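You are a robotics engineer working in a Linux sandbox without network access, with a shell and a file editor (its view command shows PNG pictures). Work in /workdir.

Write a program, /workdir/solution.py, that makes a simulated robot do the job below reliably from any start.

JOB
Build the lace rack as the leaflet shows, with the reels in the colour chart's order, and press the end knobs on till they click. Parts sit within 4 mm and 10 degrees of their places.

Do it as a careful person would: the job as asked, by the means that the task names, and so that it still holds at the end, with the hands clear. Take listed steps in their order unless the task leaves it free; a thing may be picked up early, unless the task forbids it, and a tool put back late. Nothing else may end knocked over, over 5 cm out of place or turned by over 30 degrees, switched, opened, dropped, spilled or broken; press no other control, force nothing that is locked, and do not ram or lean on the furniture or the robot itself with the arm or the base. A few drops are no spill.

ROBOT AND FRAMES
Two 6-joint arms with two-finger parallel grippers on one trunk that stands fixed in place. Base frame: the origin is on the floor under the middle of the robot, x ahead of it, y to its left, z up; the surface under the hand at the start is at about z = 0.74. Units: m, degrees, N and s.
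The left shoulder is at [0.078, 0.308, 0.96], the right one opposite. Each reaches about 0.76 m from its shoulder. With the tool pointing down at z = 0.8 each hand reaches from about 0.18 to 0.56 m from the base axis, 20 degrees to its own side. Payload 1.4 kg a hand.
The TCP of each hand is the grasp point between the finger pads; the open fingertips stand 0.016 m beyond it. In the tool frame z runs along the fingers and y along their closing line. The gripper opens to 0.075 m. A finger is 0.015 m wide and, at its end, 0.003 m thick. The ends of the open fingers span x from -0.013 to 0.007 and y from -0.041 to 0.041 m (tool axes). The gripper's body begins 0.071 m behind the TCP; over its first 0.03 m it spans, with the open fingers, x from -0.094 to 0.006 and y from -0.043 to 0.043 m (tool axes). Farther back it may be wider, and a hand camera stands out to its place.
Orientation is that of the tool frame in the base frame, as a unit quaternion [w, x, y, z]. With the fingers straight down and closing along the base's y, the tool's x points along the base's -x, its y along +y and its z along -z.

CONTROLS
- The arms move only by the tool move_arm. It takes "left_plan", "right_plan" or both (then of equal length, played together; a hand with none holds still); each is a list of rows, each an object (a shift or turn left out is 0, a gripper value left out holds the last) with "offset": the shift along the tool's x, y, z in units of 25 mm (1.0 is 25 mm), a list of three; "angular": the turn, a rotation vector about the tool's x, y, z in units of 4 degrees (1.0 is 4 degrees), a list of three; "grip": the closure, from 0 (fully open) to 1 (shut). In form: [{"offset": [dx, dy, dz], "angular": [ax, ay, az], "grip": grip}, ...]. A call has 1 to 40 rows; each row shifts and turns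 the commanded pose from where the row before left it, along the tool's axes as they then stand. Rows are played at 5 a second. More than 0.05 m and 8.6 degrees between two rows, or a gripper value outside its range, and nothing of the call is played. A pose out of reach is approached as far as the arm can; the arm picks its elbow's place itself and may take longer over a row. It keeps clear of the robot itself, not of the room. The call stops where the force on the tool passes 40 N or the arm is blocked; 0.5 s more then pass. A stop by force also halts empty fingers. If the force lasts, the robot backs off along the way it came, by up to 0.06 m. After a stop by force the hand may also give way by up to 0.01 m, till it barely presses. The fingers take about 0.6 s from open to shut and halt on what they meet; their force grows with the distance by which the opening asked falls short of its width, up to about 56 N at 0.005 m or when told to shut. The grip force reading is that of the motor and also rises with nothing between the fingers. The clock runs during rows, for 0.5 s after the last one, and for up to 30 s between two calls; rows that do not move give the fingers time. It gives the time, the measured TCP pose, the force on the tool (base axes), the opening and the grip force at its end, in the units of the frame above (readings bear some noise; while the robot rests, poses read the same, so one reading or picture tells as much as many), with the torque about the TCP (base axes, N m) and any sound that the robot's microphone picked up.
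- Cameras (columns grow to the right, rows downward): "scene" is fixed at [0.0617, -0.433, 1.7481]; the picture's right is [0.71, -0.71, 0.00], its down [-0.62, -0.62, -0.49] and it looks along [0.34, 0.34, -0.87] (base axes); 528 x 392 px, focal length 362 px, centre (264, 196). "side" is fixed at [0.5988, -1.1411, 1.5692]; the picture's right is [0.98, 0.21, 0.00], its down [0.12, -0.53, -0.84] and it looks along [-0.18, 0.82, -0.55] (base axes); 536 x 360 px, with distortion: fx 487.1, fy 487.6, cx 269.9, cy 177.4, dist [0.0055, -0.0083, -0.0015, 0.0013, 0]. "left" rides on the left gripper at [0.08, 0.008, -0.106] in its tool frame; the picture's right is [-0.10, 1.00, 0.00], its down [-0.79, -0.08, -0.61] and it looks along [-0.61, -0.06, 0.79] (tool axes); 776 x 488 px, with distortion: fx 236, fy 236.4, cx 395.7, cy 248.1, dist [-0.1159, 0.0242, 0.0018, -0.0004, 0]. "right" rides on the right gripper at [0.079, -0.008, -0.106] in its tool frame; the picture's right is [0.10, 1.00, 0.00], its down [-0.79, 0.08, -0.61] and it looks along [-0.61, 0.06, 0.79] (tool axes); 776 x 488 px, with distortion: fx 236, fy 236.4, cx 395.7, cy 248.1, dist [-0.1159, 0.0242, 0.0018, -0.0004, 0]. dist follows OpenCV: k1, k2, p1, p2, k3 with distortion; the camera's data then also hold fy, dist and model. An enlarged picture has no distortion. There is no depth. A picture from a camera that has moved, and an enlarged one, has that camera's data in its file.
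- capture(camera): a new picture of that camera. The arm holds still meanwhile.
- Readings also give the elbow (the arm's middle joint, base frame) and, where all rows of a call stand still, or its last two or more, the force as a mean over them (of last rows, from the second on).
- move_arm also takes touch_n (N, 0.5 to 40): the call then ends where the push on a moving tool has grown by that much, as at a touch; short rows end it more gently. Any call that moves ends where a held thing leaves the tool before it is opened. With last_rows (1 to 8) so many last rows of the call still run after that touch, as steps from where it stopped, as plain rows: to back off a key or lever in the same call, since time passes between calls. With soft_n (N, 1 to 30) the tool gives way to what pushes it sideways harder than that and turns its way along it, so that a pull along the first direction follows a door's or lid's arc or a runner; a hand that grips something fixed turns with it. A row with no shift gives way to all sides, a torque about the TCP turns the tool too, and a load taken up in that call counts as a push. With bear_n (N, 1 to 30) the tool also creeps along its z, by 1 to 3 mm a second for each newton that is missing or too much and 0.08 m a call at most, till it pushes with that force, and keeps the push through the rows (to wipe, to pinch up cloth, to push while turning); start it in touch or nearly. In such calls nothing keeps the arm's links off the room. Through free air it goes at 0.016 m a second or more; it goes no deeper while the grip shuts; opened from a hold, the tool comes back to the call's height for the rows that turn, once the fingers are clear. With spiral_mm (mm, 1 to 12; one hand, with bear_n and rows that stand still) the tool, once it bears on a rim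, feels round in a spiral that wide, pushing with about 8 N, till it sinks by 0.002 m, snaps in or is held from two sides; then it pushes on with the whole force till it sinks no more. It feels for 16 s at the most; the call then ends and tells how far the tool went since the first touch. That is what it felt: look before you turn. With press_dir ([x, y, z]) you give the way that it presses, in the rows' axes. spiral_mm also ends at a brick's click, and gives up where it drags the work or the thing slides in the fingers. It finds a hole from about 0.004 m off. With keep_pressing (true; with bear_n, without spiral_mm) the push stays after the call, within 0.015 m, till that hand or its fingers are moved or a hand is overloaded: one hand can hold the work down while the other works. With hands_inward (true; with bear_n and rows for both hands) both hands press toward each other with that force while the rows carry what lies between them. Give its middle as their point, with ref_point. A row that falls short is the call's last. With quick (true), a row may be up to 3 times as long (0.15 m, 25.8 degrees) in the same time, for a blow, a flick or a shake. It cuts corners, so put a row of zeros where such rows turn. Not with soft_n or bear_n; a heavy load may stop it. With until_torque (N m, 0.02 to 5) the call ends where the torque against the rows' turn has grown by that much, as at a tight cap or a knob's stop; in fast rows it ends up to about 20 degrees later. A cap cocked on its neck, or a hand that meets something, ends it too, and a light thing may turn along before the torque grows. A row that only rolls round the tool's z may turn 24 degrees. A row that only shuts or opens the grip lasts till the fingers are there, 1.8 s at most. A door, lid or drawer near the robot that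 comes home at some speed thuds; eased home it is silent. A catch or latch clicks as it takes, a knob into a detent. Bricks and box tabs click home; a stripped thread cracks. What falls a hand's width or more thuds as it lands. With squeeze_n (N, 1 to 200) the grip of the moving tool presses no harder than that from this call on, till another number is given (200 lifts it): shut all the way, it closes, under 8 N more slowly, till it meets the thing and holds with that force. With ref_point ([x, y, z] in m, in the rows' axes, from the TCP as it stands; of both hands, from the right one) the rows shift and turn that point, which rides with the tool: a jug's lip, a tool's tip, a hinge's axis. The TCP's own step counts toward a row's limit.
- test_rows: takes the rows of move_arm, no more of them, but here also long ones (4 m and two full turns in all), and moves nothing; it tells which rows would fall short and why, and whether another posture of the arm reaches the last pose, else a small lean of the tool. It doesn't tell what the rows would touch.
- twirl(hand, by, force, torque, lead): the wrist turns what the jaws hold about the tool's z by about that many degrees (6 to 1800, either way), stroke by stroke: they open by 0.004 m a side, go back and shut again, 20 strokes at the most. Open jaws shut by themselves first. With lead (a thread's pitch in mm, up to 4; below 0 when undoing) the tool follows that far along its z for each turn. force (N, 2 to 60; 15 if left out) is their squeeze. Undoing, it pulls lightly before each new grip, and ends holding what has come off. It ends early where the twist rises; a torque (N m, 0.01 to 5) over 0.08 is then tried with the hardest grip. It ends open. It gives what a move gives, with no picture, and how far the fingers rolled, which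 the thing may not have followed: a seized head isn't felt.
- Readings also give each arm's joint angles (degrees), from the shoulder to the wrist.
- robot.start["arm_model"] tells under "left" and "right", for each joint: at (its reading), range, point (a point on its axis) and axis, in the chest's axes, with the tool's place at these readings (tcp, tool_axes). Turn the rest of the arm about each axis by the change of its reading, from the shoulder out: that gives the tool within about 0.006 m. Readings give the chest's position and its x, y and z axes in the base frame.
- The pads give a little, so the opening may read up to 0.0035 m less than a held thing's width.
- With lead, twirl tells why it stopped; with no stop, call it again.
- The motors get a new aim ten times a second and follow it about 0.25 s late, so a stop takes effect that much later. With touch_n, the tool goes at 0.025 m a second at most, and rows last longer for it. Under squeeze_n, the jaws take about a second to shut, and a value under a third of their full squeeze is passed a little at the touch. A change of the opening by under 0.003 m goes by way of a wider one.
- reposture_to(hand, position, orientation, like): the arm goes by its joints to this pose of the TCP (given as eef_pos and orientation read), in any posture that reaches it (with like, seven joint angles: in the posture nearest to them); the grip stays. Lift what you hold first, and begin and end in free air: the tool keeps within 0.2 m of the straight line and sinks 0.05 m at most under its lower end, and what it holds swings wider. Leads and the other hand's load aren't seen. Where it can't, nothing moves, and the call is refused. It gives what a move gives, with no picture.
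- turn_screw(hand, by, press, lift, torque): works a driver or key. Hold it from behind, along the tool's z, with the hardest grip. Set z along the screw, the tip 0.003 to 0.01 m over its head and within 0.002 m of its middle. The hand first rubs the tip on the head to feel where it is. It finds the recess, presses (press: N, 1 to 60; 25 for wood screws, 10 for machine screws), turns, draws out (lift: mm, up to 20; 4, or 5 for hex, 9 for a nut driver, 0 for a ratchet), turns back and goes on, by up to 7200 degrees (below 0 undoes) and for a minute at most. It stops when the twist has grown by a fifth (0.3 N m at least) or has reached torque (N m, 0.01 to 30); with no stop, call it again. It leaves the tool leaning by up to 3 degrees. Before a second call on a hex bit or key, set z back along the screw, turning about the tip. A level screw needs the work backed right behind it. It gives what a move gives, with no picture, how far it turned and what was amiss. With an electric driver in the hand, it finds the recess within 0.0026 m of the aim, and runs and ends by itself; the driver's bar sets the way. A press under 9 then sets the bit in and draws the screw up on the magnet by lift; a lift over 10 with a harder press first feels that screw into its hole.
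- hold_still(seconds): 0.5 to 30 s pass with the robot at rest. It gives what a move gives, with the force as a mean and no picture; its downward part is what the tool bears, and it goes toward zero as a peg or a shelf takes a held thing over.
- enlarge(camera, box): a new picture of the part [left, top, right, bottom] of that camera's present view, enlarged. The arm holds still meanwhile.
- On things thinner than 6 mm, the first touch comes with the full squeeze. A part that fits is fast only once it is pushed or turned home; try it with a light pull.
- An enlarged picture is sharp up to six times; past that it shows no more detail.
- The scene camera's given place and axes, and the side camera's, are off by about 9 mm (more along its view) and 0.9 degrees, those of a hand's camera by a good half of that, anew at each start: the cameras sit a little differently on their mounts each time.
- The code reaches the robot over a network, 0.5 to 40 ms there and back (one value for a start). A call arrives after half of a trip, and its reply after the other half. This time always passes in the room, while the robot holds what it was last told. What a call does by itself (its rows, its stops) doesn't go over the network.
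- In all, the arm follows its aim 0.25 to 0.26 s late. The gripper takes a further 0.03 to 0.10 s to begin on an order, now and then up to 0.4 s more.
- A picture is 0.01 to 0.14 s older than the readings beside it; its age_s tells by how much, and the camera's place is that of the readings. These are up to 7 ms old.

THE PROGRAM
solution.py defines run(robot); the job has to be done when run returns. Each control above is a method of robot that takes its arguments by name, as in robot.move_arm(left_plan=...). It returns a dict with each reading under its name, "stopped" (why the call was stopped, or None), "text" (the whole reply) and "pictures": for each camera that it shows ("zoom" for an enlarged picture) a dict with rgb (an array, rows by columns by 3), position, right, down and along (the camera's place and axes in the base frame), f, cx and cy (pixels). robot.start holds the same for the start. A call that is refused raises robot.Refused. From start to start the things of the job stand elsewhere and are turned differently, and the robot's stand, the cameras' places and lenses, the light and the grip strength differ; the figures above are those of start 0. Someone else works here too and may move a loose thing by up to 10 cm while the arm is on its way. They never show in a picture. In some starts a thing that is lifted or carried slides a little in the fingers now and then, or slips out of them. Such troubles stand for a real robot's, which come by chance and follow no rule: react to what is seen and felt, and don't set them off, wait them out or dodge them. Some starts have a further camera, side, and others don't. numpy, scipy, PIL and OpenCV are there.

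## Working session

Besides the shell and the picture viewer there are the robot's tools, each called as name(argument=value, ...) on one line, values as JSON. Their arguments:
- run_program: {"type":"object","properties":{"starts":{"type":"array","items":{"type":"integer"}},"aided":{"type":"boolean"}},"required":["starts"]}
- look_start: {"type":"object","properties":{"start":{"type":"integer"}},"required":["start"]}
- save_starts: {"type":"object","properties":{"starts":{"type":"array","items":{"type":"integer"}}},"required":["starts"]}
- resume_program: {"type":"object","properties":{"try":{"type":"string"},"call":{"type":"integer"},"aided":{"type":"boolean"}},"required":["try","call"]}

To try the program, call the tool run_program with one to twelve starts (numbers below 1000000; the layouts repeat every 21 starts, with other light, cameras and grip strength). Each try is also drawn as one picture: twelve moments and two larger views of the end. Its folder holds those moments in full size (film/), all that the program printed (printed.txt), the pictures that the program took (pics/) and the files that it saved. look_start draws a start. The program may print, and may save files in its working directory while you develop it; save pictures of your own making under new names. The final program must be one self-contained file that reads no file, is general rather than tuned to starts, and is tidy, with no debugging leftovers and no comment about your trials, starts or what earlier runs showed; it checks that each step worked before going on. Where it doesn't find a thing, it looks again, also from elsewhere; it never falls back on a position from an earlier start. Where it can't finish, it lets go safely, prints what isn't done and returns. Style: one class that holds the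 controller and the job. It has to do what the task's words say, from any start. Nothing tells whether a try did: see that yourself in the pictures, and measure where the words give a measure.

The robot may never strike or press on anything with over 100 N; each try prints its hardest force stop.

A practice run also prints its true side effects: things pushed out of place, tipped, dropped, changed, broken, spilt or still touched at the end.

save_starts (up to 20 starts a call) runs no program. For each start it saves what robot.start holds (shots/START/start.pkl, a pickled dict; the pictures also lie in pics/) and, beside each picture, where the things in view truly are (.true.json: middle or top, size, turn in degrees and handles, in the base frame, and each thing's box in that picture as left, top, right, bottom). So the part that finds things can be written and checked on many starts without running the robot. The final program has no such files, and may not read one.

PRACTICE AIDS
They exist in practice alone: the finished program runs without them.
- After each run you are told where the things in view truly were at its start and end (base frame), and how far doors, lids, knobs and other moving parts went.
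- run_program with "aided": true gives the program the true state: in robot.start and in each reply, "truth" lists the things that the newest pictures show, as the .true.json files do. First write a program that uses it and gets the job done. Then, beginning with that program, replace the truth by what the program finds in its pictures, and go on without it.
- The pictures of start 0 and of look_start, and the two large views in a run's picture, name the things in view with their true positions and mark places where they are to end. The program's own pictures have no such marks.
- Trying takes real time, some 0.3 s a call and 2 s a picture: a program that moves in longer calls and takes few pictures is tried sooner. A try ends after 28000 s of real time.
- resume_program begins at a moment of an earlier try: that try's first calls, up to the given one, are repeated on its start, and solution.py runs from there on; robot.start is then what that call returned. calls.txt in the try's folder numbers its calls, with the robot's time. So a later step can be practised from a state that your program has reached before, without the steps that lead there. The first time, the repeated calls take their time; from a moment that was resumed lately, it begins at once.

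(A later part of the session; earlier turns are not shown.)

run_program(starts=[168,169,170,171,174,177,179,180,181,182,185,187])

```text
start 168: the program ran to its end; ended at 1058 s after 695 calls; force stops 0; side effects: none; picture: runs/024_start168/film.png
truly, at the start (base frame, m): rack base middle [0.478, 0.057, 0.757], turned 29.0 degrees; stepped upright middle [0.452, 0.457, 0.824], turned -93.0 degrees; brass rod middle [0.445, 0.3, 0.764], turned 7.0 degrees; lace reel middle [0.572, -0.269, 0.776], turned 90.0 degrees; lace reel middle [0.573, -0.379, 0.776], turned 90.0 degrees; lace reel middle [0.392, -0.27, 0.776], turned 90.0 degrees; lace reel middle [0.393, -0.38, 0.776], turned 90.0 degrees; brass rod middle [0.501, 0.307, 0.764], turned -173.0 degrees; lace reel middle [0.392, -0.325, 0.776], turned 90.0 degrees; lace reel middle [0.482, -0.214, 0.776], turned 90.0 degrees; lace reel middle [0.482, -0.324, 0.776], turned 90.0 degrees; lace reel middle [0.483, -0.379, 0.776], turned 90.0 degrees; brass rod middle [0.554, 0.314, 0.764], turned 7.0 degrees; lace reel middle [0.392, -0.215, 0.776], turned 90.0 degrees; lace reel middle [0.572, -0.324, 0.776], turned 90.0 degrees; lace reel middle [0.482, -0.269, 0.776], turned 90.0 degrees
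truly, at the end (base frame, m): rack base middle [0.396, 0.041, 0.757], turned -88.0 degrees; stepped upright middle [0.394, 0.087, 0.836], turned -88.0 degrees; brass rod middle [0.321, 0.052, 0.818], turned 169.0 degrees; lace reel middle [0.32, 0.06, 0.817], turned 91.0 degrees; lace reel middle [0.321, 0.042, 0.816], turned 173.0 degrees; lace reel middle [0.322, 0.024, 0.815], turned 92.0 degrees; lace reel middle [0.322, 0.006, 0.814], turned 92.0 degrees; brass rod middle [0.395, 0.054, 0.853], turned 169.0 degrees; lace reel middle [0.395, 0.062, 0.852], turned 7.0 degrees; lace reel middle [0.395, 0.043, 0.851], turned 90.0 degrees; lace reel middle [0.396, 0.025, 0.85], turned 90.0 degrees; lace reel middle [0.397, 0.008, 0.849], turned 90.0 degrees; brass rod middle [0.471, 0.056, 0.888], turned 15.0 degrees; lace reel middle [0.471, 0.063, 0.887], turned 8.0 degrees; lace reel middle [0.472, 0.045, 0.886], turned 93.0 degrees; lace reel middle [0.472, 0.028, 0.885], turned 8.0 degrees
The lace rack is built.

start 169: the program ran to its end; ended at 981 s after 687 calls; force stops 0; side effects: none; picture: runs/024_start169/film.png
truly, at the start (base frame, m): rack base middle [0.427, 0.104, 0.757], turned -108.0 degrees; stepped upright middle [0.501, 0.532, 0.824], turned -99.0 degrees; brass rod middle [0.31, 0.331, 0.764], turned 28.0 degrees; lace reel middle [0.549, -0.217, 0.776], turned 0.0 degrees; lace reel middle [0.503, -0.318, 0.776], turned 0.0 degrees; lace reel middle [0.384, -0.143, 0.776], turned 0.0 degrees; lace reel middle [0.339, -0.244, 0.776], turned 0.0 degrees; brass rod middle [0.36, 0.357, 0.764], turned -152.0 degrees; lace reel middle [0.362, -0.193, 0.776], turned 0.0 degrees; lace reel middle [0.489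, -0.13, 0.776], turned 0.0 degrees; lace reel middle [0.444, -0.23, 0.776], turned 0.0 degrees; lace reel middle [0.421, -0.281, 0.776], turned 0.0 degrees; brass rod middle [0.407, 0.382, 0.764], turned 28.0 degrees; lace reel middle [0.407, -0.093, 0.776], turned 0.0 degrees; lace reel middle [0.526, -0.267, 0.776], turned 0.0 degrees; lace reel middle [0.467, -0.18, 0.776], turned 0.0 degrees
truly, at the end (base frame, m): rack base middle [0.374, 0.078, 0.757], turned -96.0 degrees; stepped upright middle [0.379, 0.122, 0.837], turned -96.0 degrees; brass rod middle [0.3, 0.098, 0.818], turned 12.0 degrees; lace reel middle [0.301, 0.106, 0.817], turned 82.0 degrees; lace reel middle [0.299, 0.088, 0.815], turned 82.0 degrees; lace reel middle [0.297, 0.07, 0.814], turned 2.0 degrees; lace reel middle [0.295, 0.052, 0.812], turned 82.0 degrees; brass rod middle [0.375, 0.088, 0.853], turned 155.0 degrees; lace reel middle [0.376, 0.096, 0.852], turned 2.0 degrees; lace reel middle [0.374, 0.078, 0.85], turned 39.0 degrees; lace reel middle [0.372, 0.06, 0.849], turned 82.0 degrees; lace reel middle [0.37, 0.042, 0.847], turned 165.0 degrees; brass rod middle [0.449, 0.079, 0.888], turned 12.0 degrees; lace reel middle [0.45, 0.086, 0.887], turned 2.0 degrees; lace reel middle [0.448, 0.068, 0.885], turned 2.0 degrees; lace reel middle [0.446, 0.05, 0.884], turned 2.0 degrees
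The lace rack is built.

start 170: the program ran to its end; ended at 271 s after 135 calls; force stops 0; side effects: none; picture: runs/024_start170/film.png
truly, at the start (base frame, m): rack base middle [0.442, -0.061, 0.757], turned 1.0 degrees; stepped upright middle [0.424, 0.374, 0.824], turned -91.0 degrees; brass rod middle [0.404, 0.247, 0.764], turned 0.0 degrees; lace reel middle [0.433, -0.322, 0.776], turned 90.0 degrees; lace reel middle [0.422, -0.431, 0.776], turned 90.0 degrees; lace reel middle [0.254, -0.304, 0.776], turned 90.0 degrees; lace reel middle [0.243, -0.414, 0.776], turned 90.0 degrees; brass rod middle [0.46, 0.247, 0.764], turned -179.0 degrees; lace reel middle [0.248, -0.359, 0.776], turned 90.0 degrees; lace reel middle [0.349, -0.258, 0.776], turned 90.0 degrees; lace reel middle [0.338, -0.368, 0.776], turned 90.0 degrees; lace reel middle [0.333, -0.423, 0.776], turned 90.0 degrees; brass rod middle [0.514, 0.247, 0.764], turned 0.0 degrees; lace reel middle [0.259, -0.249, 0.776], turned 90.0 degrees; lace reel middle [0.428, -0.377, 0.776], turned 90.0 degrees; lace reel middle [0.343, -0.313, 0.776], turned 90.0 degrees
truly, at the end (base frame, m): rack base middle [0.407, -0.021, 0.757], turned -105.0 degrees; stepped upright middle [0.418, 0.025, 0.836], turned -105.0 degrees; brass rod middle [0.404, 0.247, 0.764], turned 0.0 degrees; lace reel middle [0.433, -0.322, 0.776], turned 90.0 degrees; lace reel middle [0.422, -0.431, 0.776], turned 90.0 degrees; lace reel middle [0.254, -0.304, 0.776], turned 90.0 degrees; lace reel middle [0.243, -0.414, 0.776], turned 90.0 degrees; brass rod middle [0.46, 0.247, 0.764], turned -180.0 degrees; lace reel middle [0.248, -0.359, 0.776], turned 90.0 degrees; lace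 reel middle [0.349, -0.258, 0.776], turned 90.0 degrees; lace reel middle [0.338, -0.368, 0.776], turned 90.0 degrees; lace reel middle [0.333, -0.423, 0.776], turned 90.0 degrees; brass rod middle [0.514, 0.247, 0.764], turned 0.0 degrees; lace reel middle [0.259, -0.249, 0.776], turned 90.0 degrees; lace reel middle [0.428, -0.377, 0.776], turned 90.0 degrees; lace reel middle [0.343, -0.313, 0.776], turned 90.0 degrees
the low rod: the low rod lies otherwise than it seemed
the low rod: the left hand cannot get at the low rod
the low rod: the left hand cannot get at the low rod
the low rod: the left hand cannot get at the low rod
the low rod: the left hand cannot get at the low rod
the low rod: the left hand cannot get at the low rod
the low rod: the left hand cannot get at the low rod
the low rod: the left hand cannot get at the low rod
Not done: the low rod, the middle rod, the high rod, the red reel, the orange reel, the yellow reel, the green reel, the teal reel, the blue reel, the purple reel, the pink reel, the black reel, the white reel, the brown reel, the grey reel, the first knob, checking the first knob, the second knob, checking the second knob, the third knob, checking the third knob, setting the upright straight

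start 171: the program ran to its end; ended at 941 s after 663 calls; force stops 0; side effects: none; picture: runs/024_start171/film.png
truly, at the start (base frame, m): rack base middle [0.43, 0.093, 0.757], turned -91.0 degrees; stepped upright middle [0.413, 0.52, 0.824], turned -96.0 degrees; brass rod middle [0.372, 0.302, 0.764], turned -15.0 degrees; lace reel middle [0.502, -0.168, 0.776], turned 0.0 degrees; lace reel middle [0.523, -0.276, 0.776], turned 0.0 degrees; lace reel middle [0.325, -0.201, 0.776], turned 0.0 degrees; lace reel middle [0.346, -0.309, 0.776], turned 0.0 degrees; brass rod middle [0.427, 0.288, 0.764], turned 166.0 degrees; lace reel middle [0.336, -0.255, 0.776], turned 0.0 degrees; lace reel middle [0.404, -0.131, 0.776], turned 0.0 degrees; lace reel middle [0.424, -0.239, 0.776], turned 0.0 degrees; lace reel middle [0.434, -0.293, 0.776], turned 0.0 degrees; brass rod middle [0.479, 0.274, 0.764], turned -15.0 degrees; lace reel middle [0.315, -0.147, 0.776], turned 0.0 degrees; lace reel middle [0.513, -0.222, 0.776], turned 0.0 degrees; lace reel middle [0.414, -0.185, 0.776], turned 0.0 degrees
truly, at the end (base frame, m): rack base middle [0.375, 0.074, 0.757], turned -95.0 degrees; stepped upright middle [0.379, 0.12, 0.836], turned -95.0 degrees; brass rod middle [0.301, 0.095, 0.818], turned 6.0 degrees; lace reel middle [0.302, 0.103, 0.817], turned 84.0 degrees; lace reel middle [0.3, 0.085, 0.816], turned 83.0 degrees; lace reel middle [0.298, 0.067, 0.815], turned 84.0 degrees; lace reel middle [0.296, 0.049, 0.814], turned -1.0 degrees; brass rod middle [0.376, 0.087, 0.853], turned 163.0 degrees; lace reel middle [0.377, 0.095, 0.852], turned 0.0 degrees; lace reel middle [0.375, 0.077, 0.851], turned 0.0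 degrees; lace reel middle [0.374, 0.059, 0.85], turned 0.0 degrees; lace reel middle [0.372, 0.041, 0.849], turned 0.0 degrees; brass rod middle [0.451, 0.08, 0.888], turned 7.0 degrees; lace reel middle [0.452, 0.087, 0.887], turned 0.0 degrees; lace reel middle [0.45, 0.07, 0.886], turned 0.0 degrees; lace reel middle [0.449, 0.052, 0.885], turned 0.0 degrees
The lace rack is built.

start 174: the program ran to its end; ended at 949 s after 656 calls; force stops 0; side effects: none; picture: runs/024_start174/film.png
truly, at the start (base frame, m): rack base middle [0.412, 0.119, 0.757], turned -180.0 degrees; stepped upright middle [0.46, 0.601, 0.824], turned -110.0 degrees; brass rod middle [0.524, 0.391, 0.764], turned -5.0 degrees; lace reel middle [0.572, -0.184, 0.776], turned 90.0 degrees; lace reel middle [0.54, -0.289, 0.776], turned 90.0 degrees; lace reel middle [0.399, -0.131, 0.776], turned 90.0 degrees; lace reel middle [0.367, -0.236, 0.776], turned 90.0 degrees; brass rod middle [0.58, 0.386, 0.764], turned 175.0 degrees; lace reel middle [0.383, -0.184, 0.776], turned 90.0 degrees; lace reel middle [0.501, -0.105, 0.776], turned 90.0 degrees; lace reel middle [0.469, -0.21, 0.776], turned 90.0 degrees; lace reel middle [0.453, -0.263, 0.776], turned 90.0 degrees; brass rod middle [0.634, 0.382, 0.764], turned -5.0 degrees; lace reel middle [0.415, -0.079, 0.776], turned 90.0 degrees; lace reel middle [0.556, -0.236, 0.776], turned 90.0 degrees; lace reel middle [0.485, -0.157, 0.776], turned 90.0 degrees
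truly, at the end (base frame, m): rack base middle [0.359, 0.087, 0.757], turned -97.0 degrees; stepped upright middle [0.364, 0.133, 0.836], turned -97.0 degrees; brass rod middle [0.286, 0.109, 0.818], turned 161.0 degrees; lace reel middle [0.287, 0.117, 0.817], turned 83.0 degrees; lace reel middle [0.285, 0.099, 0.816], turned 84.0 degrees; lace reel middle [0.283, 0.081, 0.815], turned 83.0 degrees; lace reel middle [0.281, 0.063, 0.814], turned -1.0 degrees; brass rod middle [0.36, 0.1, 0.853], turned 170.0 degrees; lace reel middle [0.361, 0.108, 0.852], turned -1.0 degrees; lace reel middle [0.359, 0.09, 0.851], turned 82.0 degrees; lace reel middle [0.357, 0.072, 0.85], turned -2.0 degrees; lace reel middle [0.354, 0.054, 0.849], turned 83.0 degrees; brass rod middle [0.435, 0.091, 0.888], turned 161.0 degrees; lace reel middle [0.436, 0.099, 0.887], turned -2.0 degrees; lace reel middle [0.434, 0.081, 0.886], turned -2.0 degrees; lace reel middle [0.432, 0.063, 0.885], turned -2.0 degrees
The lace rack is built.

start 177: the program ran to its end; ended at 982 s after 686 calls; force stops 0; side effects: none; picture: runs/024_start177/film.png
truly, at the start (base frame, m): rack base middle [0.38, -0.097, 0.757], turned -117.0 degrees; stepped upright middle [0.454, 0.384, 0.824], turned -91.0 degrees; brass rod middle [0.251, 0.201, 0.764], turned 25.0 degrees; lace reel middle [0.488, -0.388, 0.776], turned 90.0 degrees; lace reel middle [0.463, -0.495, 0.776], turned 90.0 degrees; lace reel middle [0.312, -0.348, 0.776], turned 90.0 degrees; lace reel middle [0.288, -0.455, 0.776], turned 90.0 degrees; brass rod middle [0.302, 0.225, 0.764], turned -155.0 degrees; lace reel middle [0.3, -0.401, 0.776], turned 90.0 degrees; lace reel middle [0.412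, -0.314, 0.776], turned 90.0 degrees; lace reel middle [0.388, -0.421, 0.776], turned 90.0 degrees; lace reel middle [0.375, -0.475, 0.776], turned 90.0 degrees; brass rod middle [0.35, 0.247, 0.764], turned 25.0 degrees; lace reel middle [0.324, -0.294, 0.776], turned 90.0 degrees; lace reel middle [0.475, -0.441, 0.776], turned 90.0 degrees; lace reel middle [0.4, -0.368, 0.776], turned 90.0 degrees
truly, at the end (base frame, m): rack base middle [0.419, -0.016, 0.757], turned -108.0 degrees; stepped upright middle [0.434, 0.028, 0.836], turned -108.0 degrees; brass rod middle [0.353, 0.02, 0.818], turned -14.0 degrees; lace reel middle [0.355, 0.027, 0.817], turned 72.0 degrees; lace reel middle [0.349, 0.01, 0.816], turned 72.0 degrees; lace reel middle [0.344, -0.007, 0.815], turned 74.0 degrees; lace reel middle [0.339, -0.024, 0.814], turned 74.0 degrees; brass rod middle [0.424, -0.004, 0.853], turned -4.0 degrees; lace reel middle [0.426, 0.003, 0.852], turned -12.0 degrees; lace reel middle [0.421, -0.014, 0.851], turned -12.0 degrees; lace reel middle [0.415, -0.031, 0.85], turned -12.0 degrees; lace reel middle [0.409, -0.048, 0.849], turned -12.0 degrees; brass rod middle [0.495, -0.028, 0.888], turned -14.0 degrees; lace reel middle [0.497, -0.02, 0.887], turned -12.0 degrees; lace reel middle [0.492, -0.038, 0.886], turned -10.0 degrees; lace reel middle [0.486, -0.055, 0.885], turned -12.0 degrees
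The lace rack is built.

start 179: the program ran to its end; ended at 1042 s after 715 calls; force stops 0; side effects: none; picture: runs/024_start179/film.png
truly, at the start (base frame, m): rack base middle [0.388, 0.07, 0.757], turned 110.0 degrees; stepped upright middle [0.36, 0.482, 0.824], turned -123.0 degrees; brass rod middle [0.397, 0.328, 0.764], turned 0.0 degrees; lace reel middle [0.443, -0.244, 0.776], turned 90.0 degrees; lace reel middle [0.446, -0.354, 0.776], turned 90.0 degrees; lace reel middle [0.263, -0.249, 0.776], turned 90.0 degrees; lace reel middle [0.266, -0.359, 0.776], turned 90.0 degrees; brass rod middle [0.453, 0.328, 0.764], turned -180.0 degrees; lace reel middle [0.265, -0.304, 0.776], turned 90.0 degrees; lace reel middle [0.351, -0.192, 0.776], turned 90.0 degrees; lace reel middle [0.355, -0.302, 0.776], turned 90.0 degrees; lace reel middle [0.356, -0.357, 0.776], turned 90.0 degrees; brass rod middle [0.507, 0.327, 0.764], turned 0.0 degrees; lace reel middle [0.261, -0.194, 0.776], turned 90.0 degrees; lace reel middle [0.445, -0.299, 0.776], turned 90.0 degrees; lace reel middle [0.353, -0.247, 0.776], turned 90.0 degrees
truly, at the end (base frame, m): rack base middle [0.383, 0.012, 0.757], turned -109.0 degrees; stepped upright middle [0.398, 0.056, 0.836], turned -109.0 degrees; brass rod middle [0.316, 0.05, 0.818], turned -6.0 degrees; lace reel middle [0.319, 0.057, 0.817], turned 69.0 degrees; lace reel middle [0.313, 0.041, 0.816], turned 69.0 degrees; lace reel middle [0.307, 0.023, 0.815], turned -13.0 degrees; lace reel middle [0.301, 0.007, 0.814], turned -13.0 degrees; brass rod middle [0.387, 0.024, 0.853], turned 147.0 degrees; lace reel middle [0.39, 0.032, 0.852], turned -14.0 degrees; lace reel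 middle [0.384, 0.015, 0.851], turned -14.0 degrees; lace reel middle [0.378, -0.002, 0.85], turned -14.0 degrees; lace reel middle [0.372, -0.019, 0.849], turned 69.0 degrees; brass rod middle [0.457, -0.001, 0.888], turned -6.0 degrees; lace reel middle [0.46, 0.007, 0.887], turned -14.0 degrees; lace reel middle [0.454, -0.01, 0.886], turned -14.0 degrees; lace reel middle [0.448, -0.028, 0.885], turned -13.0 degrees
the high rod: something holds the left hand back
The lace rack is built.

start 180: the program ran to its end; ended at 1027 s after 721 calls; force stops 0; side effects: none; picture: runs/024_start180/film.png
truly, at the start (base frame, m): rack base middle [0.537, 0.052, 0.757], turned 5.0 degrees; stepped upright middle [0.488, 0.554, 0.824], turned -70.0 degrees; brass rod middle [0.583, 0.363, 0.764], turned 8.0 degrees; lace reel middle [0.575, -0.213, 0.776], turned 90.0 degrees; lace reel middle [0.612, -0.317, 0.776], turned 90.0 degrees; lace reel middle [0.405, -0.274, 0.776], turned 90.0 degrees; lace reel middle [0.443, -0.378, 0.776], turned 90.0 degrees; brass rod middle [0.639, 0.371, 0.764], turned -172.0 degrees; lace reel middle [0.424, -0.326, 0.776], turned 90.0 degrees; lace reel middle [0.472, -0.192, 0.776], turned 90.0 degrees; lace reel middle [0.509, -0.296, 0.776], turned 90.0 degrees; lace reel middle [0.527, -0.347, 0.776], turned 90.0 degrees; brass rod middle [0.692, 0.378, 0.764], turned 8.0 degrees; lace reel middle [0.387, -0.223, 0.776], turned 90.0 degrees; lace reel middle [0.593, -0.265, 0.776], turned 90.0 degrees; lace reel middle [0.49, -0.244, 0.776], turned 90.0 degrees
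truly, at the end (base frame, m): rack base middle [0.408, 0.009, 0.757], turned -101.0 degrees; stepped upright middle [0.417, 0.055, 0.836], turned -101.0 degrees; brass rod middle [0.336, 0.037, 0.818], turned 159.0 degrees; lace reel middle [0.338, 0.044, 0.817], turned 79.0 degrees; lace reel middle [0.334, 0.027, 0.817], turned 164.0 degrees; lace reel middle [0.331, 0.009, 0.816], turned 80.0 degrees; lace reel middle [0.327, -0.009, 0.815], turned 78.0 degrees; brass rod middle [0.411, 0.023, 0.853], turned 167.0 degrees; lace reel middle [0.412, 0.03, 0.852], turned -6.0 degrees; lace reel middle [0.409, 0.013, 0.852], turned 77.0 degrees; lace reel middle [0.406, -0.005, 0.851], turned 78.0 degrees; lace reel middle [0.402, -0.023, 0.85], turned 78.0 degrees; brass rod middle [0.484, 0.008, 0.888], turned -8.0 degrees; lace reel middle [0.485, 0.016, 0.887], turned -7.0 degrees; lace reel middle [0.482, -0.002, 0.887], turned 79.0 degrees; lace reel middle [0.478, -0.019, 0.886], turned -6.0 degrees
The lace rack is built.

start 181: the program ran to its end; ended at 1072 s after 728 calls; force stops 0; side effects: none; picture: runs/024_start181/film.png
truly, at the start (base frame, m): rack base middle [0.398, 0.073, 0.757], turned -50.0 degrees; stepped upright middle [0.445, 0.477, 0.824], turned -97.0 degrees; brass rod middle [0.349, 0.336, 0.764], turned -1.0 degrees; lace reel middle [0.444, -0.195, 0.776], turned 90.0 degrees; lace reel middle [0.49, -0.295, 0.776], turned 90.0 degrees; lace reel middle [0.28, -0.269, 0.776], turned 90.0 degrees; lace reel middle [0.326, -0.369, 0.776], turned 90.0 degrees; brass rod middle [0.405, 0.336, 0.764], turned 180.0 degrees; lace reel middle [0.303, -0.319, 0.776], turned 90.0 degrees; lace reel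 middle [0.34, -0.182, 0.776], turned 90.0 degrees; lace reel middle [0.385, -0.282, 0.776], turned 90.0 degrees; lace reel middle [0.408, -0.332, 0.776], turned 90.0 degrees; brass rod middle [0.459, 0.335, 0.764], turned -1.0 degrees; lace reel middle [0.258, -0.219, 0.776], turned 90.0 degrees; lace reel middle [0.467, -0.245, 0.776], turned 90.0 degrees; lace reel middle [0.362, -0.232, 0.776], turned 90.0 degrees
truly, at the end (base frame, m): rack base middle [0.386, 0.041, 0.757], turned -99.0 degrees; stepped upright middle [0.393, 0.087, 0.836], turned -99.0 degrees; brass rod middle [0.314, 0.066, 0.818], turned 2.0 degrees; lace reel middle [0.314, 0.074, 0.817], turned 80.0 degrees; lace reel middle [0.312, 0.056, 0.817], turned 2.0 degrees; lace reel middle [0.309, 0.038, 0.816], turned 82.0 degrees; lace reel middle [0.307, 0.02, 0.815], turned 82.0 degrees; brass rod middle [0.388, 0.054, 0.853], turned 160.0 degrees; lace reel middle [0.39, 0.062, 0.852], turned -4.0 degrees; lace reel middle [0.387, 0.044, 0.852], turned -4.0 degrees; lace reel middle [0.384, 0.026, 0.851], turned 81.0 degrees; lace reel middle [0.381, 0.009, 0.85], turned 81.0 degrees; brass rod middle [0.462, 0.043, 0.888], turned 2.0 degrees; lace reel middle [0.463, 0.051, 0.887], turned -5.0 degrees; lace reel middle [0.46, 0.033, 0.886], turned -4.0 degrees; lace reel middle [0.457, 0.015, 0.886], turned -4.0 degrees
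the upright: something holds the left hand back
The lace rack is built.

start 182: the program ran to its end; ended at 991 s after 690 calls; force stops 0; side effects: none; picture: runs/024_start182/film.png
truly, at the start (base frame, m): rack base middle [0.433, 0.144, 0.757], turned 175.0 degrees; stepped upright middle [0.412, 0.536, 0.824], turned -103.0 degrees; brass rod middle [0.42, 0.383, 0.764], turned 2.0 degrees; lace reel middle [0.503, -0.217, 0.776], turned 90.0 degrees; lace reel middle [0.461, -0.318, 0.776], turned 90.0 degrees; lace reel middle [0.337, -0.148, 0.776], turned 90.0 degrees; lace reel middle [0.294, -0.249, 0.776], turned 90.0 degrees; brass rod middle [0.476, 0.385, 0.764], turned -177.0 degrees; lace reel middle [0.316, -0.199, 0.776], turned 90.0 degrees; lace reel middle [0.441, -0.132, 0.776], turned 90.0 degrees; lace reel middle [0.399, -0.233, 0.776], turned 90.0 degrees; lace reel middle [0.378, -0.284, 0.776], turned 90.0 degrees; brass rod middle [0.529, 0.387, 0.764], turned 2.0 degrees; lace reel middle [0.358, -0.097, 0.776], turned 90.0 degrees; lace reel middle [0.482, -0.268, 0.776], turned 90.0 degrees; lace reel middle [0.42, -0.182, 0.776], turned 90.0 degrees
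truly, at the end (base frame, m): rack base middle [0.374, 0.07, 0.757], turned -102.0 degrees; stepped upright middle [0.383, 0.116, 0.836], turned -102.0 degrees; brass rod middle [0.303, 0.1, 0.818], turned -2.0 degrees; lace reel middle [0.304, 0.108, 0.817], turned 80.0 degrees; lace reel middle [0.3, 0.09, 0.817], turned 80.0 degrees; lace reel middle [0.296, 0.073, 0.816], turned -8.0 degrees; lace reel middle [0.292, 0.055, 0.815], turned 80.0 degrees; brass rod middle [0.376, 0.084, 0.853], turned 158.0 degrees; lace reel middle [0.377, 0.091, 0.852], turned -7.0 degrees; lace reel middle [0.374, 0.074, 0.852], turned -7.0 degrees; lace reel middle [0.37, 0.056, 0.851], turned -7.0 degrees; lace reel middle [0.367, 0.038, 0.85], turned -7.0 degrees; brass rod middle [0.449, 0.068, 0.888], turned -2.0 degrees; lace reel middle [0.451, 0.076, 0.887], turned -8.0 degrees; lace reel middle [0.447, 0.058, 0.887], turned -8.0 degrees; lace reel middle [0.443, 0.041, 0.886], turned -8.0 degrees
the second knob: the second knob is not where it was
The lace rack is built.

start 185: the program ran to its end; ended at 265 s after 133 calls; force stops 0; side effects: none; picture: runs/024_start185/film.png
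truly, at the start (base frame, m): rack base middle [0.308, 0.006, 0.757], turned 174.0 degrees; stepped upright middle [0.402, 0.48, 0.824], turned -109.0 degrees; brass rod middle [0.41, 0.267, 0.764], turned -15.0 degrees; lace reel middle [0.474, -0.3, 0.776], turned 90.0 degrees; lace reel middle [0.466, -0.41, 0.776], turned 90.0 degrees; lace reel middle [0.294, -0.287, 0.776], turned 92.0 degrees; lace reel middle [0.286, -0.396, 0.776], turned 90.0 degrees; brass rod middle [0.464, 0.253, 0.764], turned 165.0 degrees; lace reel middle [0.29, -0.342, 0.776], turned 90.0 degrees; lace reel middle [0.388, -0.239, 0.776], turned 90.0 degrees; lace reel middle [0.38, -0.348, 0.776], turned 90.0 degrees; lace reel middle [0.376, -0.403, 0.776], turned 90.0 degrees; brass rod middle [0.516, 0.24, 0.764], turned -15.0 degrees; lace reel middle [0.299, -0.232, 0.776], turned 90.0 degrees; lace reel middle [0.47, -0.355, 0.776], turned 90.0 degrees; lace reel middle [0.384, -0.294, 0.776], turned 90.0 degrees
truly, at the end (base frame, m): rack base middle [0.397, 0.009, 0.757], turned -108.0 degrees; stepped upright middle [0.411, 0.054, 0.836], turned -108.0 degrees; brass rod middle [0.41, 0.267, 0.764], turned -15.0 degrees; lace reel middle [0.474, -0.3, 0.776], turned 90.0 degrees; lace reel middle [0.466, -0.41, 0.776], turned 90.0 degrees; lace reel middle [0.294, -0.287, 0.776], turned 92.0 degrees; lace reel middle [0.286, -0.396, 0.776], turned 90.0 degrees; brass rod middle [0.464, 0.253, 0.764], turned 165.0 degrees; lace reel middle [0.29, -0.342, 0.776], turned 90.0 degrees; lace reel middle [0.388, -0.239, 0.776], turned 90.0 degrees; lace reel middle [0.38, -0.348, 0.776], turned 90.0 degrees; lace reel middle [0.376, -0.403, 0.776], turned 90.0 degrees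; brass rod middle [0.516, 0.24, 0.764], turned -15.0 degrees; lace reel middle [0.299, -0.232, 0.776], turned 90.0 degrees; lace reel middle [0.47, -0.355, 0.776], turned 90.0 degrees; lace reel middle [0.384, -0.294, 0.776], turned 90.0 degrees
the low rod: the low rod lies otherwise than it seemed
the low rod: the left hand cannot get at the low rod
the low rod: the left hand cannot get at the low rod
the low rod: the left hand cannot get at the low rod
the low rod: the left hand cannot get at the low rod
the low rod: the left hand cannot get at the low rod
the low rod: the left hand cannot get at the low rod
the low rod: the left hand cannot get at the low rod
Not done: the low rod, the middle rod, the high rod, the red reel, the orange reel, the yellow reel, the green reel, the teal reel, the blue reel, the purple reel, the pink reel, the black reel, the white reel, the brown reel, the grey reel, the first knob, checking the first knob, the second knob, checking the second knob, the third knob, checking the third knob, setting the upright straight

start 187: the program ran to its end; ended at 1046 s after 715 calls; force stops 0; side effects: none; picture: runs/024_start187/film.png
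truly, at the start (base frame, m): rack base middle [0.515, -0.101, 0.757], turned 71.0 degrees; stepped upright middle [0.385, 0.319, 0.824], turned -94.0 degrees; brass rod middle [0.458, 0.197, 0.764], turned 4.0 degrees; lace reel middle [0.517, -0.369, 0.776], turned 0.0 degrees; lace reel middle [0.503, -0.478, 0.776], turned 0.0 degrees; lace reel middle [0.338, -0.346, 0.776], turned 0.0 degrees; lace reel middle [0.325, -0.456, 0.776], turned 0.0 degrees; brass rod middle [0.514, 0.2, 0.764], turned -176.0 degrees; lace reel middle [0.332, -0.401, 0.776], turned 0.0 degrees; lace reel middle [0.435, -0.303, 0.776], turned 0.0 degrees; lace reel middle [0.421, -0.412, 0.776], turned 0.0 degrees; lace reel middle [0.414, -0.467, 0.776], turned 0.0 degrees; brass rod middle [0.568, 0.204, 0.764], turned 4.0 degrees; lace reel middle [0.345, -0.292, 0.776], turned 0.0 degrees; lace reel middle [0.51, -0.423, 0.776], turned 0.0 degrees; lace reel middle [0.428, -0.358, 0.776], turned 0.0 degrees
truly, at the end (base frame, m): rack base middle [0.392, -0.012, 0.757], turned -108.0 degrees; stepped upright middle [0.406, 0.03, 0.837], turned -108.0 degrees; brass rod middle [0.325, 0.023, 0.818], turned 0.0 degrees; lace reel middle [0.327, 0.03, 0.817], turned 71.0 degrees; lace reel middle [0.321, 0.013, 0.815], turned 150.0 degrees; lace reel middle [0.316, -0.004, 0.814], turned 71.0 degrees; lace reel middle [0.31, -0.021, 0.812], turned 72.0 degrees; brass rod middle [0.395, -0.002, 0.853], turned 143.0 degrees; lace reel middle [0.397, 0.006, 0.852], turned -10.0 degrees; lace reel middle [0.391, -0.011, 0.85], turned 70.0 degrees; lace reel middle [0.386, -0.028, 0.849], turned -5.0 degrees; lace reel middle [0.38, -0.046, 0.847], turned 3.0 degrees; brass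 rod middle [0.466, -0.027, 0.888], turned 0.0 degrees; lace reel middle [0.469, -0.019, 0.887], turned -10.0 degrees; lace reel middle [0.463, -0.037, 0.885], turned 72.0 degrees; lace reel middle [0.458, -0.054, 0.884], turned -10.0 degrees
The lace rack is built.
```

```bash
cd /workdir/runs; for s in 170 185; do echo == $s; grep -E "candidate rod tray" 024_start$s/trace.txt | head -5; grep -n "PICK low rod" -A12 024_start$s/trace.txt | head -16 | cut -c1-170; done; echo; grep -h "lies" 024_*/trace.txt | awk '{printf "%s/%s ",$4,$5}'; echo; for d in 024_*; do echo $d; grep -E "TROUBLE|MISSED|UNSEEN|BAD|NO SNAP|WRONG|RESYNC|ASTRAY|LOOK WIDER|lean|CRASH|PICK .* (-|0\.[0-5])|by joints .. [1-9]" $d/trace.txt | cut -c1-130 | head -14; done
```

```text
== 170
   37  30   candidate rod tray 1.6774 [455.8 266.9  92. ]
   37  30   candidate rod tray 1.6633 [455.5 266.7  92. ]
   37  30   candidate rod tray 1.6355 [454.1 267.4  92.1]
   37  30   candidate rod tray 1.6316 [454.2 262.4 -88.2]
   37  30   candidate rod tray 1.6282 [453.  260.3 -87.8]
362:  147  80 PICK low rod left 1.7906
363-  153  83    pic 31 left z2.8 low rod n 65 sup 0.69 sur 1.5 fat -0.24 [-11.1  -4.6  -0.5  -0.    0.    0.1]
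364-  153  83    pic 31 left z2.8 low rod n 87 sup 0.76 sur 1.5 fat 0.11 [11.1 -3.1 -1.2 -0.  -0.1  0.1]
365-  153  83   lies 0.5713 0.6042
366-  153  83 TROUBLE the low rod lies otherwise than it seemed
367-  165  87 STEP the low rod
368:  165  87 PICK low rod left -0.6389
369-  165  87 TROUBLE the left hand cannot get at the low rod
370-  165  87 STEP the low rod
371-  179  95    pic 33 left z1.0 low rod n 84 sup 0.64 sur 0.4 fat -0.38 [-0.4 -0.2 -0.4 -0.  -0.   2. ]
372-  179  95    pic 34 left z1.0 low rod n 73 sup 0.70 sur 0.9 fat -0.25 [-0.4 -1.6 -1.2 -0.1 -0.  -0.1]
373-  179  95    pic 34 left z1.0 low rod n 71 sup 0.69 sur 0.6 fat -0.25 [-1.7  0.9 -1.5 -0.  -0.1  1.8]
374-  179  95    pic 32 left z1.0 low rod n 77 sup 0.59 sur 1.4 fat -0.20 [ 1.6 -2.5 -1.7 -0.2  0.2 -0.2]
375-  179  95    pic 33 left z1.0 low rod n 80 sup 0.53 sur 1.7 fat -0.18 [-5.  -4.3 -4.8  0.1  0.  -0.6]
376-  179  95    pic 32 left z1.0 low rod n 75 sup 0.43 sur 0.3 fat -0.26 [-0.2 -0.1  0.2 -0.   0.   0.2]
377-  179  95    pic 33 left z1.0 low rod n 56 sup 0.60 sur 0.6 fat -0.07 [-2.6  0.5 -0.5 -0.1  0.   2.2]
== 185
   39  30   candidate rod tray 1.7467 [467.1 261.6  75.5]
   39  30   candidate rod tray 1.7368 [467.3 261.5  75.5]
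   39  30   candidate rod tray 1.6942 [ 469.1  259.2 -104.6]
   39  30   candidate rod tray 1.6677 [ 466.3  259.3 -104.4]
   39  30   candidate rod tray 1.6540 [ 466.5  256.6 -104. ]
366:  144  78 PICK low rod left 1.8344
367-  150  81    pic 31 left z2.8 low rod n 68 sup 0.42 sur 1.4 fat -0.04 [-8.3 -2.2 -1.5  0.   0.   3.6]
368-  150  81    pic 31 left z2.8 low rod n 84 sup 0.79 sur 1.2 fat 0.03 [ 8.6 -0.1 -1.3 -0.  -0.1 -0. ]
369-  150  81   lies 0.4352 0.6216
370-  150  81 TROUBLE the low rod lies otherwise than it seemed
371-  162  85 STEP the low rod
372:  162  85 PICK low rod left -0.6913
373-  162  85 TROUBLE the left hand cannot get at the low rod
374-  162  85 STEP the low rod
375-  176  93    pic 33 left z1.0 low rod n 79 sup 0.67 sur 0.9 fat -0.44 [ 1.6  2.  -2.  -0.  -0.1  2.6]
376-  176  93    pic 32 left z1.0 low rod n 83 sup 0.60 sur 1.4 fat -0.60 [ 2.8 -0.6 -0.7 -0.1  0.  -0.4]
377-  176  93    pic 33 left z1.0 low rod n 35 sup 0.54 sur 1.3 fat -0.26 [-0.7  2.8 -3.9 -0.1 -0.   1.7]
378-  176  93    pic 32 left z1.0 low rod n 26 sup 0.45 sur 1.1 fat -0.19 [-0.5 -0.5 -2.6 -0.1  0.2  0.2]
379-  176  93    pic 32 left z1.0 low rod n 86 sup 0.55 sur 0.5 fat 0.08 [-0.8  0.  -0.1  0.   0.1  1.6]
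380-  176  93    pic 33 left z1.0 low rod n 81 sup 0.64 sur 1.9 fat -0.45 [-0.4  0.3 -1.1 -0.  -0.2  1.2]
381-  176  93    pic 33 left z1.0 low rod n 88 sup 0.57 sur 0.8 fat -0.60 [-3.5 -1.2  1.5 -0.   0.   1.9]

0.6331/0.6331 0.5375/0.5375 0.5226/0.5226 0.6047/0.6047 0.5477/0.5477 0.5803/0.5803 0.5713/0.6042 the/low 0.6416/0.6416 0.6256/0.6256 0.6181/0.6181 0.5823/0.5823 0.5669/0.5669 0.5927/0.5927 0.6640/0.6640 0.6642/0.6642 0.6342/0.6342 0.6435/0.6435 0.6160/0.6160 0.5927/0.5927 0.6302/0.6302 0.5920/0.5920 0.6213/0.6213 0.6423/0.6423 0.6143/0.6143 0.6151/0.6151 0.6234/0.6234 0.6292/0.6292 0.6267/0.6267 0.4352/0.6216 the/low 0.6340/0.6340 0.6271/0.6271 0.6310/0.6310 
024_start168
  331 208 by joints 20 3 [ 0.  -0.9 -0.7] [19.8 -0.5  0.3]
 1039 684 lean 2.3798
 1054 694 lean 0.9117
024_start169
  407 305 by joints 22 3 [-0.   1.9 -1.7] [-20.9   0.8  -1.6]
  467 350 by joints 22 3 [-0.   1.9  0.1] [-20.1   0.4   0.5]
  586 448 by joints 22 3 [-0.   1.9 -0.2] [-19.4   0.3  -0.1]
  616 471 by joints 22 3 [-0.   1.8 -0.9] [-18.5   0.8  -0.1]
  795 569 UNSEEN HEAD middle rod
  930 656 lean 2.5922
  945 666 lean 1.6535
  960 676 lean 1.9743
  978 686 lean 2.4891
024_start170
  153  83 TROUBLE the low rod lies otherwise than it seemed
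  165  87 PICK low rod left -0.6389
  165  87 TROUBLE the left hand cannot get at the low rod
  179  95 PICK low rod left -0.7154
  179  95 TROUBLE the left hand cannot get at the low rod
  197 103 PICK low rod left -0.6853
  197 103 TROUBLE the left hand cannot get at the low rod
  216 111 PICK low rod left -0.6844
  216 111 TROUBLE the left hand cannot get at the low rod
  234 119 PICK low rod left -0.7094
  234 119 TROUBLE the left hand cannot get at the low rod
  253 127 PICK low rod left -0.7097
  253 127 TROUBLE the left hand cannot get at the low rod
  271 135 PICK low rod left -0.7543
024_start171
  556 420 by joints 22 3 [-0.   2.9  0.3] [-21.4   1.5   0.6]
  907 642 lean 2.3856
  922 652 lean 1.2017
  938 662 lean 0.7201
024_start174
  931 645 lean 2.4554
  946 655 lean 0.9055
024_start177
  164  95 PICK low rod left 0.2581
  196 118 by joints 20 3 [ 0.  -0.1 -0.3] [19.1  0.4  0.3]
  283 192 by joints 20 3 [ 0.  -0.2 -0.1] [18.9  0.1 -0.1]
  944 665 lean 2.4309
  961 675 lean 1.7172
  978 685 lean 1.1847
024_start179
  340 223 TROUBLE something holds the left hand back
  603 429 by joints 22 3 [-0.   1.7 -1. ] [-21.2   1.3  -1.3]
 1023 704 lean 2.4237
 1039 714 lean 1.1360
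024_start180
  249 160 by joints 20 3 [ 0.  -0.5 -0.3] [19.9 -0.2  0.2]
  533 387 by joints 22 3 [-0.   2.1 -0.8] [-21.5   0.2  -1. ]
  930 662 NO SNAP
  956 679 NO SNAP
 1007 710 lean 2.7223
 1023 720 lean 0.6639
024_start181
  115  52 RESYNC left [-54900.7  37559.9 114488.    2752.2    -97.9    451.6] [ 495.5 1299.4 2212.2 -180.4  -18.2  -18.8]
  116  54 RESYNC left [-54925.4  37547.1 114478.9   2753.5    -97.4    450.3] [ 589.5 1593.1 2785.  -214.    -1.3    0.6]
  117  55 TROUBLE something holds the left hand back
  561 392 by joints 22 3 [-0.   1.5 -1.2] [-20.4  -0.   -1.2]
 1004 688 NO SNAP
 1052 717 lean 2.4331
 1068 727 lean 0.6517
024_start182
  254 172 by joints 20 3 [ 0.   0.2 -0.4] [19.9  0.1  0.4]
  430 310 by joints 22 3 [-0.   2.5 -2.4] [-19.4   1.8  -1.2]
  551 407 by joints 22 3 [-0.   2.4 -2.1] [-21.5   2.5  -2.1]
  758 549   LOOK WIDER second knob
  758 550 TROUBLE the second knob is not where it was
  834 591 UNSEEN HEAD middle rod
  973 679 lean 2.6717
  988 689 lean 0.7871
024_start185
  150  81 TROUBLE the low rod lies otherwise than it seemed
  162  85 PICK low rod left -0.6913
  162  85 TROUBLE the left hand cannot get at the low rod
  176  93 PICK low rod left -0.6416
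  176  93 TROUBLE the left hand cannot get at the low rod
  194 101 PICK low rod left -0.6659
  194 101 TROUBLE the left hand cannot get at the low rod
  211 109 PICK low rod left -0.6513
  211 109 TROUBLE the left hand cannot get at the low rod
  229 117 PICK low rod left -0.7007
  229 117 TROUBLE the left hand cannot get at the low rod
  247 125 PICK low rod left -0.6728
  247 125 TROUBLE the left hand cannot get at the low rod
  264 133 PICK low rod left -0.8084
024_start187
  992 684 lean 2.3763
 1009 694 lean 1.5504
 1025 704 lean 1.2152
 1042 714 lean 2.2433
```

```bash
cd /workdir/runs; grep -n "RESYNC" -B14 -A32 024_start181/trace.txt | grep -v "^.*pic.*z1.0" | cut -c1-210 | head -70; echo ======; grep -n "TROUBLE" -B12 -A22 024_start179/trace.txt | cut -c1-170
```

```text
369-   94  44   >> ['head pan, tilt: [6.6, 63.9]']
370-   97  45   >> ['head pan, tilt: [6.6, 63.9]']
371-   97  46    pic 19 left z1.9 base n 135 sup 0.90 sur 0.6 fat 0.08 [ 1.4  4.   0.3 -0.  -0.1  0.5]
372-   97  46 WAY 1 [385.4  66.4 -94.4] [385.4  66.4 -94.4]
373-   97  46 later first knob 1.4336
374-   97  46 later second knob 0.9422
375-   97  46 later third knob -1.0982
376-   97  46 PICK third knob left 0.9910
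377-  109  47   >> ['head pan, tilt: [6.6, 63.9]']
378-  112  48   >> ['head pan, tilt: [6.6, 63.9]']
379-  112  49    pic 20 left z4.7 third knob n 56 sup 0.85 sur 1.3 fat 0.22 [ 0.  -3.4 -0.6  0.   0.   0. ]
380-  113  50   >> ['head pan, tilt: [6.6, 63.9]']
381-  113  51    pic 21 left z4.8 third knob n 82 sup 0.76 sur 0.7 fat 0.17 [-0.6 -0.6  0.4 -0.5  0.1  0.1]
382-  115  52   >> ["left hand out of reach, approached as far as the arm can: row 4 (row 4: the arm would meet the robot's body; short by 0.007 m and 1.0 degrees)", 'head pan, tilt: [6.6, 63.9]']
383:  115  52 RESYNC left [-54900.7  37559.9 114488.    2752.2    -97.9    451.6] [ 495.5 1299.4 2212.2 -180.4  -18.2  -18.8]
384-  116  53   >> ['head pan, tilt: [6.6, 63.9]']
385-  116  53   restarted [-34.9 -17.1 -34.6   3.    0.7  -1.9]
386-  116  54   >> ["left hand out of reach, approached as far as the arm can: row 1 (row 1: the arm would meet the robot's body; short by 0.017 m and 1.0 degrees)", 'head pan, tilt: [6.6, 63.9]']
387:  116  54 RESYNC left [-54925.4  37547.1 114478.9   2753.5    -97.4    450.3] [ 589.5 1593.1 2785.  -214.    -1.3    0.6]
388-  117  55   >> ['head pan, tilt: [6.6, 63.9]']
389-  117  55   restarted [-10.2  -4.4 -25.5   1.7   0.2  -0.5]
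390-  117  55 TROUBLE something holds the left hand back
391-  118  56   >> ['head pan, tilt: [6.6, 63.9]']
392-  123  57   >> ['head pan, tilt: [6.6, 63.9]']
393-  123  57 STEP the upright
394-  123  57 WAY 1 [385.   67.1 -94.3] [385.   67.1 -94.3]
395-  123  57 later first knob 1.4340
396-  123  57 later second knob 0.9414
397-  123  57 later third knob -1.1032
398-  123  57 PICK third knob left 0.9980
399-  134  58   >> ['head pan, tilt: [6.6, 63.9]']
400-  138  59   >> ['head pan, tilt: [6.6, 63.9]']
401-  138  60    pic 22 left z4.4 third knob n 86 sup 0.78 sur 0.9 fat 0.12 [-0.2  0.6 -1.2  0.2  0.3 -0.1]
402-  139  61   >> ['head pan, tilt: [6.6, 63.9]']
403-  139  62    pic 23 left z4.8 third knob n 56 sup 0.85 sur 0.3 fat 0.17 [-0.2  0.4 -0.1  0.  -0.   0. ]
404-  141  63   >> ['head pan, tilt: [6.6, 63.9]']
405-  142  64   >> ['head pan, tilt: [6.6, 63.9]']
406-  143  65   >> ['head pan, tilt: [6.6, 63.9]']
407-  144  66   >> ['head pan, tilt: [6.6, 63.9]']
408-  144  67   >> ['head pan, tilt: [6.6, 63.9]']
409-  144  67 at grasp third knob [ 1.7 -1.2 -1.8  0.4  0.4  0.1]
410-  145  68   >> ['head pan, tilt: [6.6, 63.9]']
411-  147  69   >> ['head pan, tilt: [6.6, 63.9]']
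412-  147  70    pic 24 left z4.9 third knob n 57 sup 0.69 sur 1.5 fat -0.14 [ 0.4  0.5  1.  -0.1 -2.7  2.3]
413-  147  70    pic 24 left z4.9 third knob n 58 sup 0.72 sur 0.6 fat -0.06 [ 0.8  0.5  1.1 -0.1 -3.2  2.4]
414-  147  70 knob to [260. 210.] 1.2408
415-  151  71   >> ['head pan, tilt: [6.6, 63.9]']
419-  153  73   >> ['head pan, tilt: [6.6, 63.9]']
======
474-  326 210    pic 67 right z2.1 base n 51 sup 0.88 sur 0.6 fat -0.17 [ 0.  -0.2 -0.2 -0.   0.1 -0. ]
475-  326 211    pic 68 right z4.8 high rod n 30 sup 0.90 sur 0.9 fat 0.03 [-0.1 -0.3  1.5 -0.   0.6  0.1]
476-  326 211    pic 68 right z4.8 high rod n 30 sup 0.90 sur 0.3 fat 0.04 [-0.8 -0.2  1.1 -0.   0.7  0.2]
477-  326 211 tip [-62.1   2.1  -0.4]
478-  329 213    pic 69 left z1.0 upright n 114 sup 0.69 sur 0.9 fat -0.05 [ 1.  -0.3  0.7  0.  -0.1 -0. ]
479-  329 213    pic 69 left z1.0 base n 71 sup 0.91 sur 0.6 fat 0.12 [ 0.2  0.2 -0.3  0.   0.1  0. ]
480-  329 213 tip [-12.3   0.9   1. ]
481-  330 214   line up [ 0.1 -0.2  1. ]
482-  332 215 by joints 20 0 [0. 0. 0.] [20.1 -0.2  1.2]
483-  334 216 by joints 38 0 [0. 0. 0.] [38.5 -0.3  0.7]
484-  337 220    pic 70 left z1.7 upright n 83 sup 0.74 sur 0.8 fat -0.18 [-0.6 -0.1  0.8 -0.  -0.3  0.1]
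485-  337 220    pic 70 left z1.7 high rod n 66 sup 0.85 sur 1.0 fat -0.07 [ 1.4  0.6  0.6 -0.   1.  -0.7]
486:  340 223 TROUBLE something holds the left hand back
487-  350 226 STEP the high rod
488-  356 230    pic 71 left z1.5 upright n 48 sup 0.84 sur 1.1 fat -0.16 [ 1.5 -0.4  0.2 -0.1  0.  -0.1]
489-  356 230    pic 71 left z1.5 high rod n 66 sup 0.82 sur 0.6 fat -0.05 [ 0.3  0.1 -0.2  0.  -0.3  0. ]
490-  358 231 head [0.9 0.1 0.8 0.1 0.2 0.2]
491-  360 233 pushed 41.8885 [-1.1 -0.1  0.4  0.2  0.4 -0.1] [5.5, 0.3, -1.9]
492-  363 234 pushed 110 [-1.3 -1.2 -0.5  0.   0.4 -0.4] [3.9, 0.4, -0.1]
493-  364 235 pushed 115 [ 1.5 -1.1  0.5 -0.1  0.5 -0.2] [1.7, 0.7, -0.1]
494-  364 236 pushed 114 [ 2.5 -1.1  0.8  0.1  0.5  0.3] [3.1, -0.1, -1.5]
495-  365 237 pushed 114 [-1.1 -1.3 -0.7  0.1  0.1  0. ] [3.8, -0.9, -0.8]
496-  368 240    pic 72 left z1.5 upright n 71 sup 0.78 sur 1.0 fat -0.06 [-1.  -0.   0.2 -0.1 -0.1  0.2]
497-  368 240    pic 72 left z1.5 high rod n 70 sup 0.87 sur 1.1 fat -0.08 [ 1.2  0.6 -0.9 -0.   1.   1. ]
498-  368 240 home [-0.2  0.6 -0.6  0.   1.   1. ]
499-  368 240 STEP the red reel
500-  368 240 PICK red right 1.8940
501-  372 243    pic 73 right z4.7 red n 70 sup 0.78 sur 0.4 fat -0.07 [ 0.3 -0.4 -0.5 -0.   0.2  0.2]
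502-  374 245    pic 74 right z4.6 red n 64 sup 0.87 sur 0.5 fat -0.06 [ 0.6  0.1 -0.   0.  -0.1  0.1]
503-  375 246 at grasp red [-0.7  1.1  0.3 -0.   0.2 -0. ]
504-  378 249    pic 75 right z3.8 red n 53 sup 0.86 sur 1.0 fat 0.03 [-0.5 -0.1 -0.2 -0.   1.3 -0.9]
505-  378 249    pic 75 right z3.8 red n 53 sup 0.86 sur 0.7 fat 0.04 [-0.6 -0.1 -0.2 -0.1  1.3 -0.9]
506-  390 254    pic 76 left z1.5 upright n 90 sup 0.70 sur 1.5 fat -0.21 [ 2.1 -0.9  0.  -0.1  0.1 -0.3]
507-  390 254    pic 76 left z1.5 low rod n 67 sup 0.77 sur 1.4 fat 0.03 [-0.3 -0.1  0.3 -0.  -0.4 -0.3]
508-  395 259 head [ 0.9  0.6 -0.2 -0.1 -0.1 -0.1]
```

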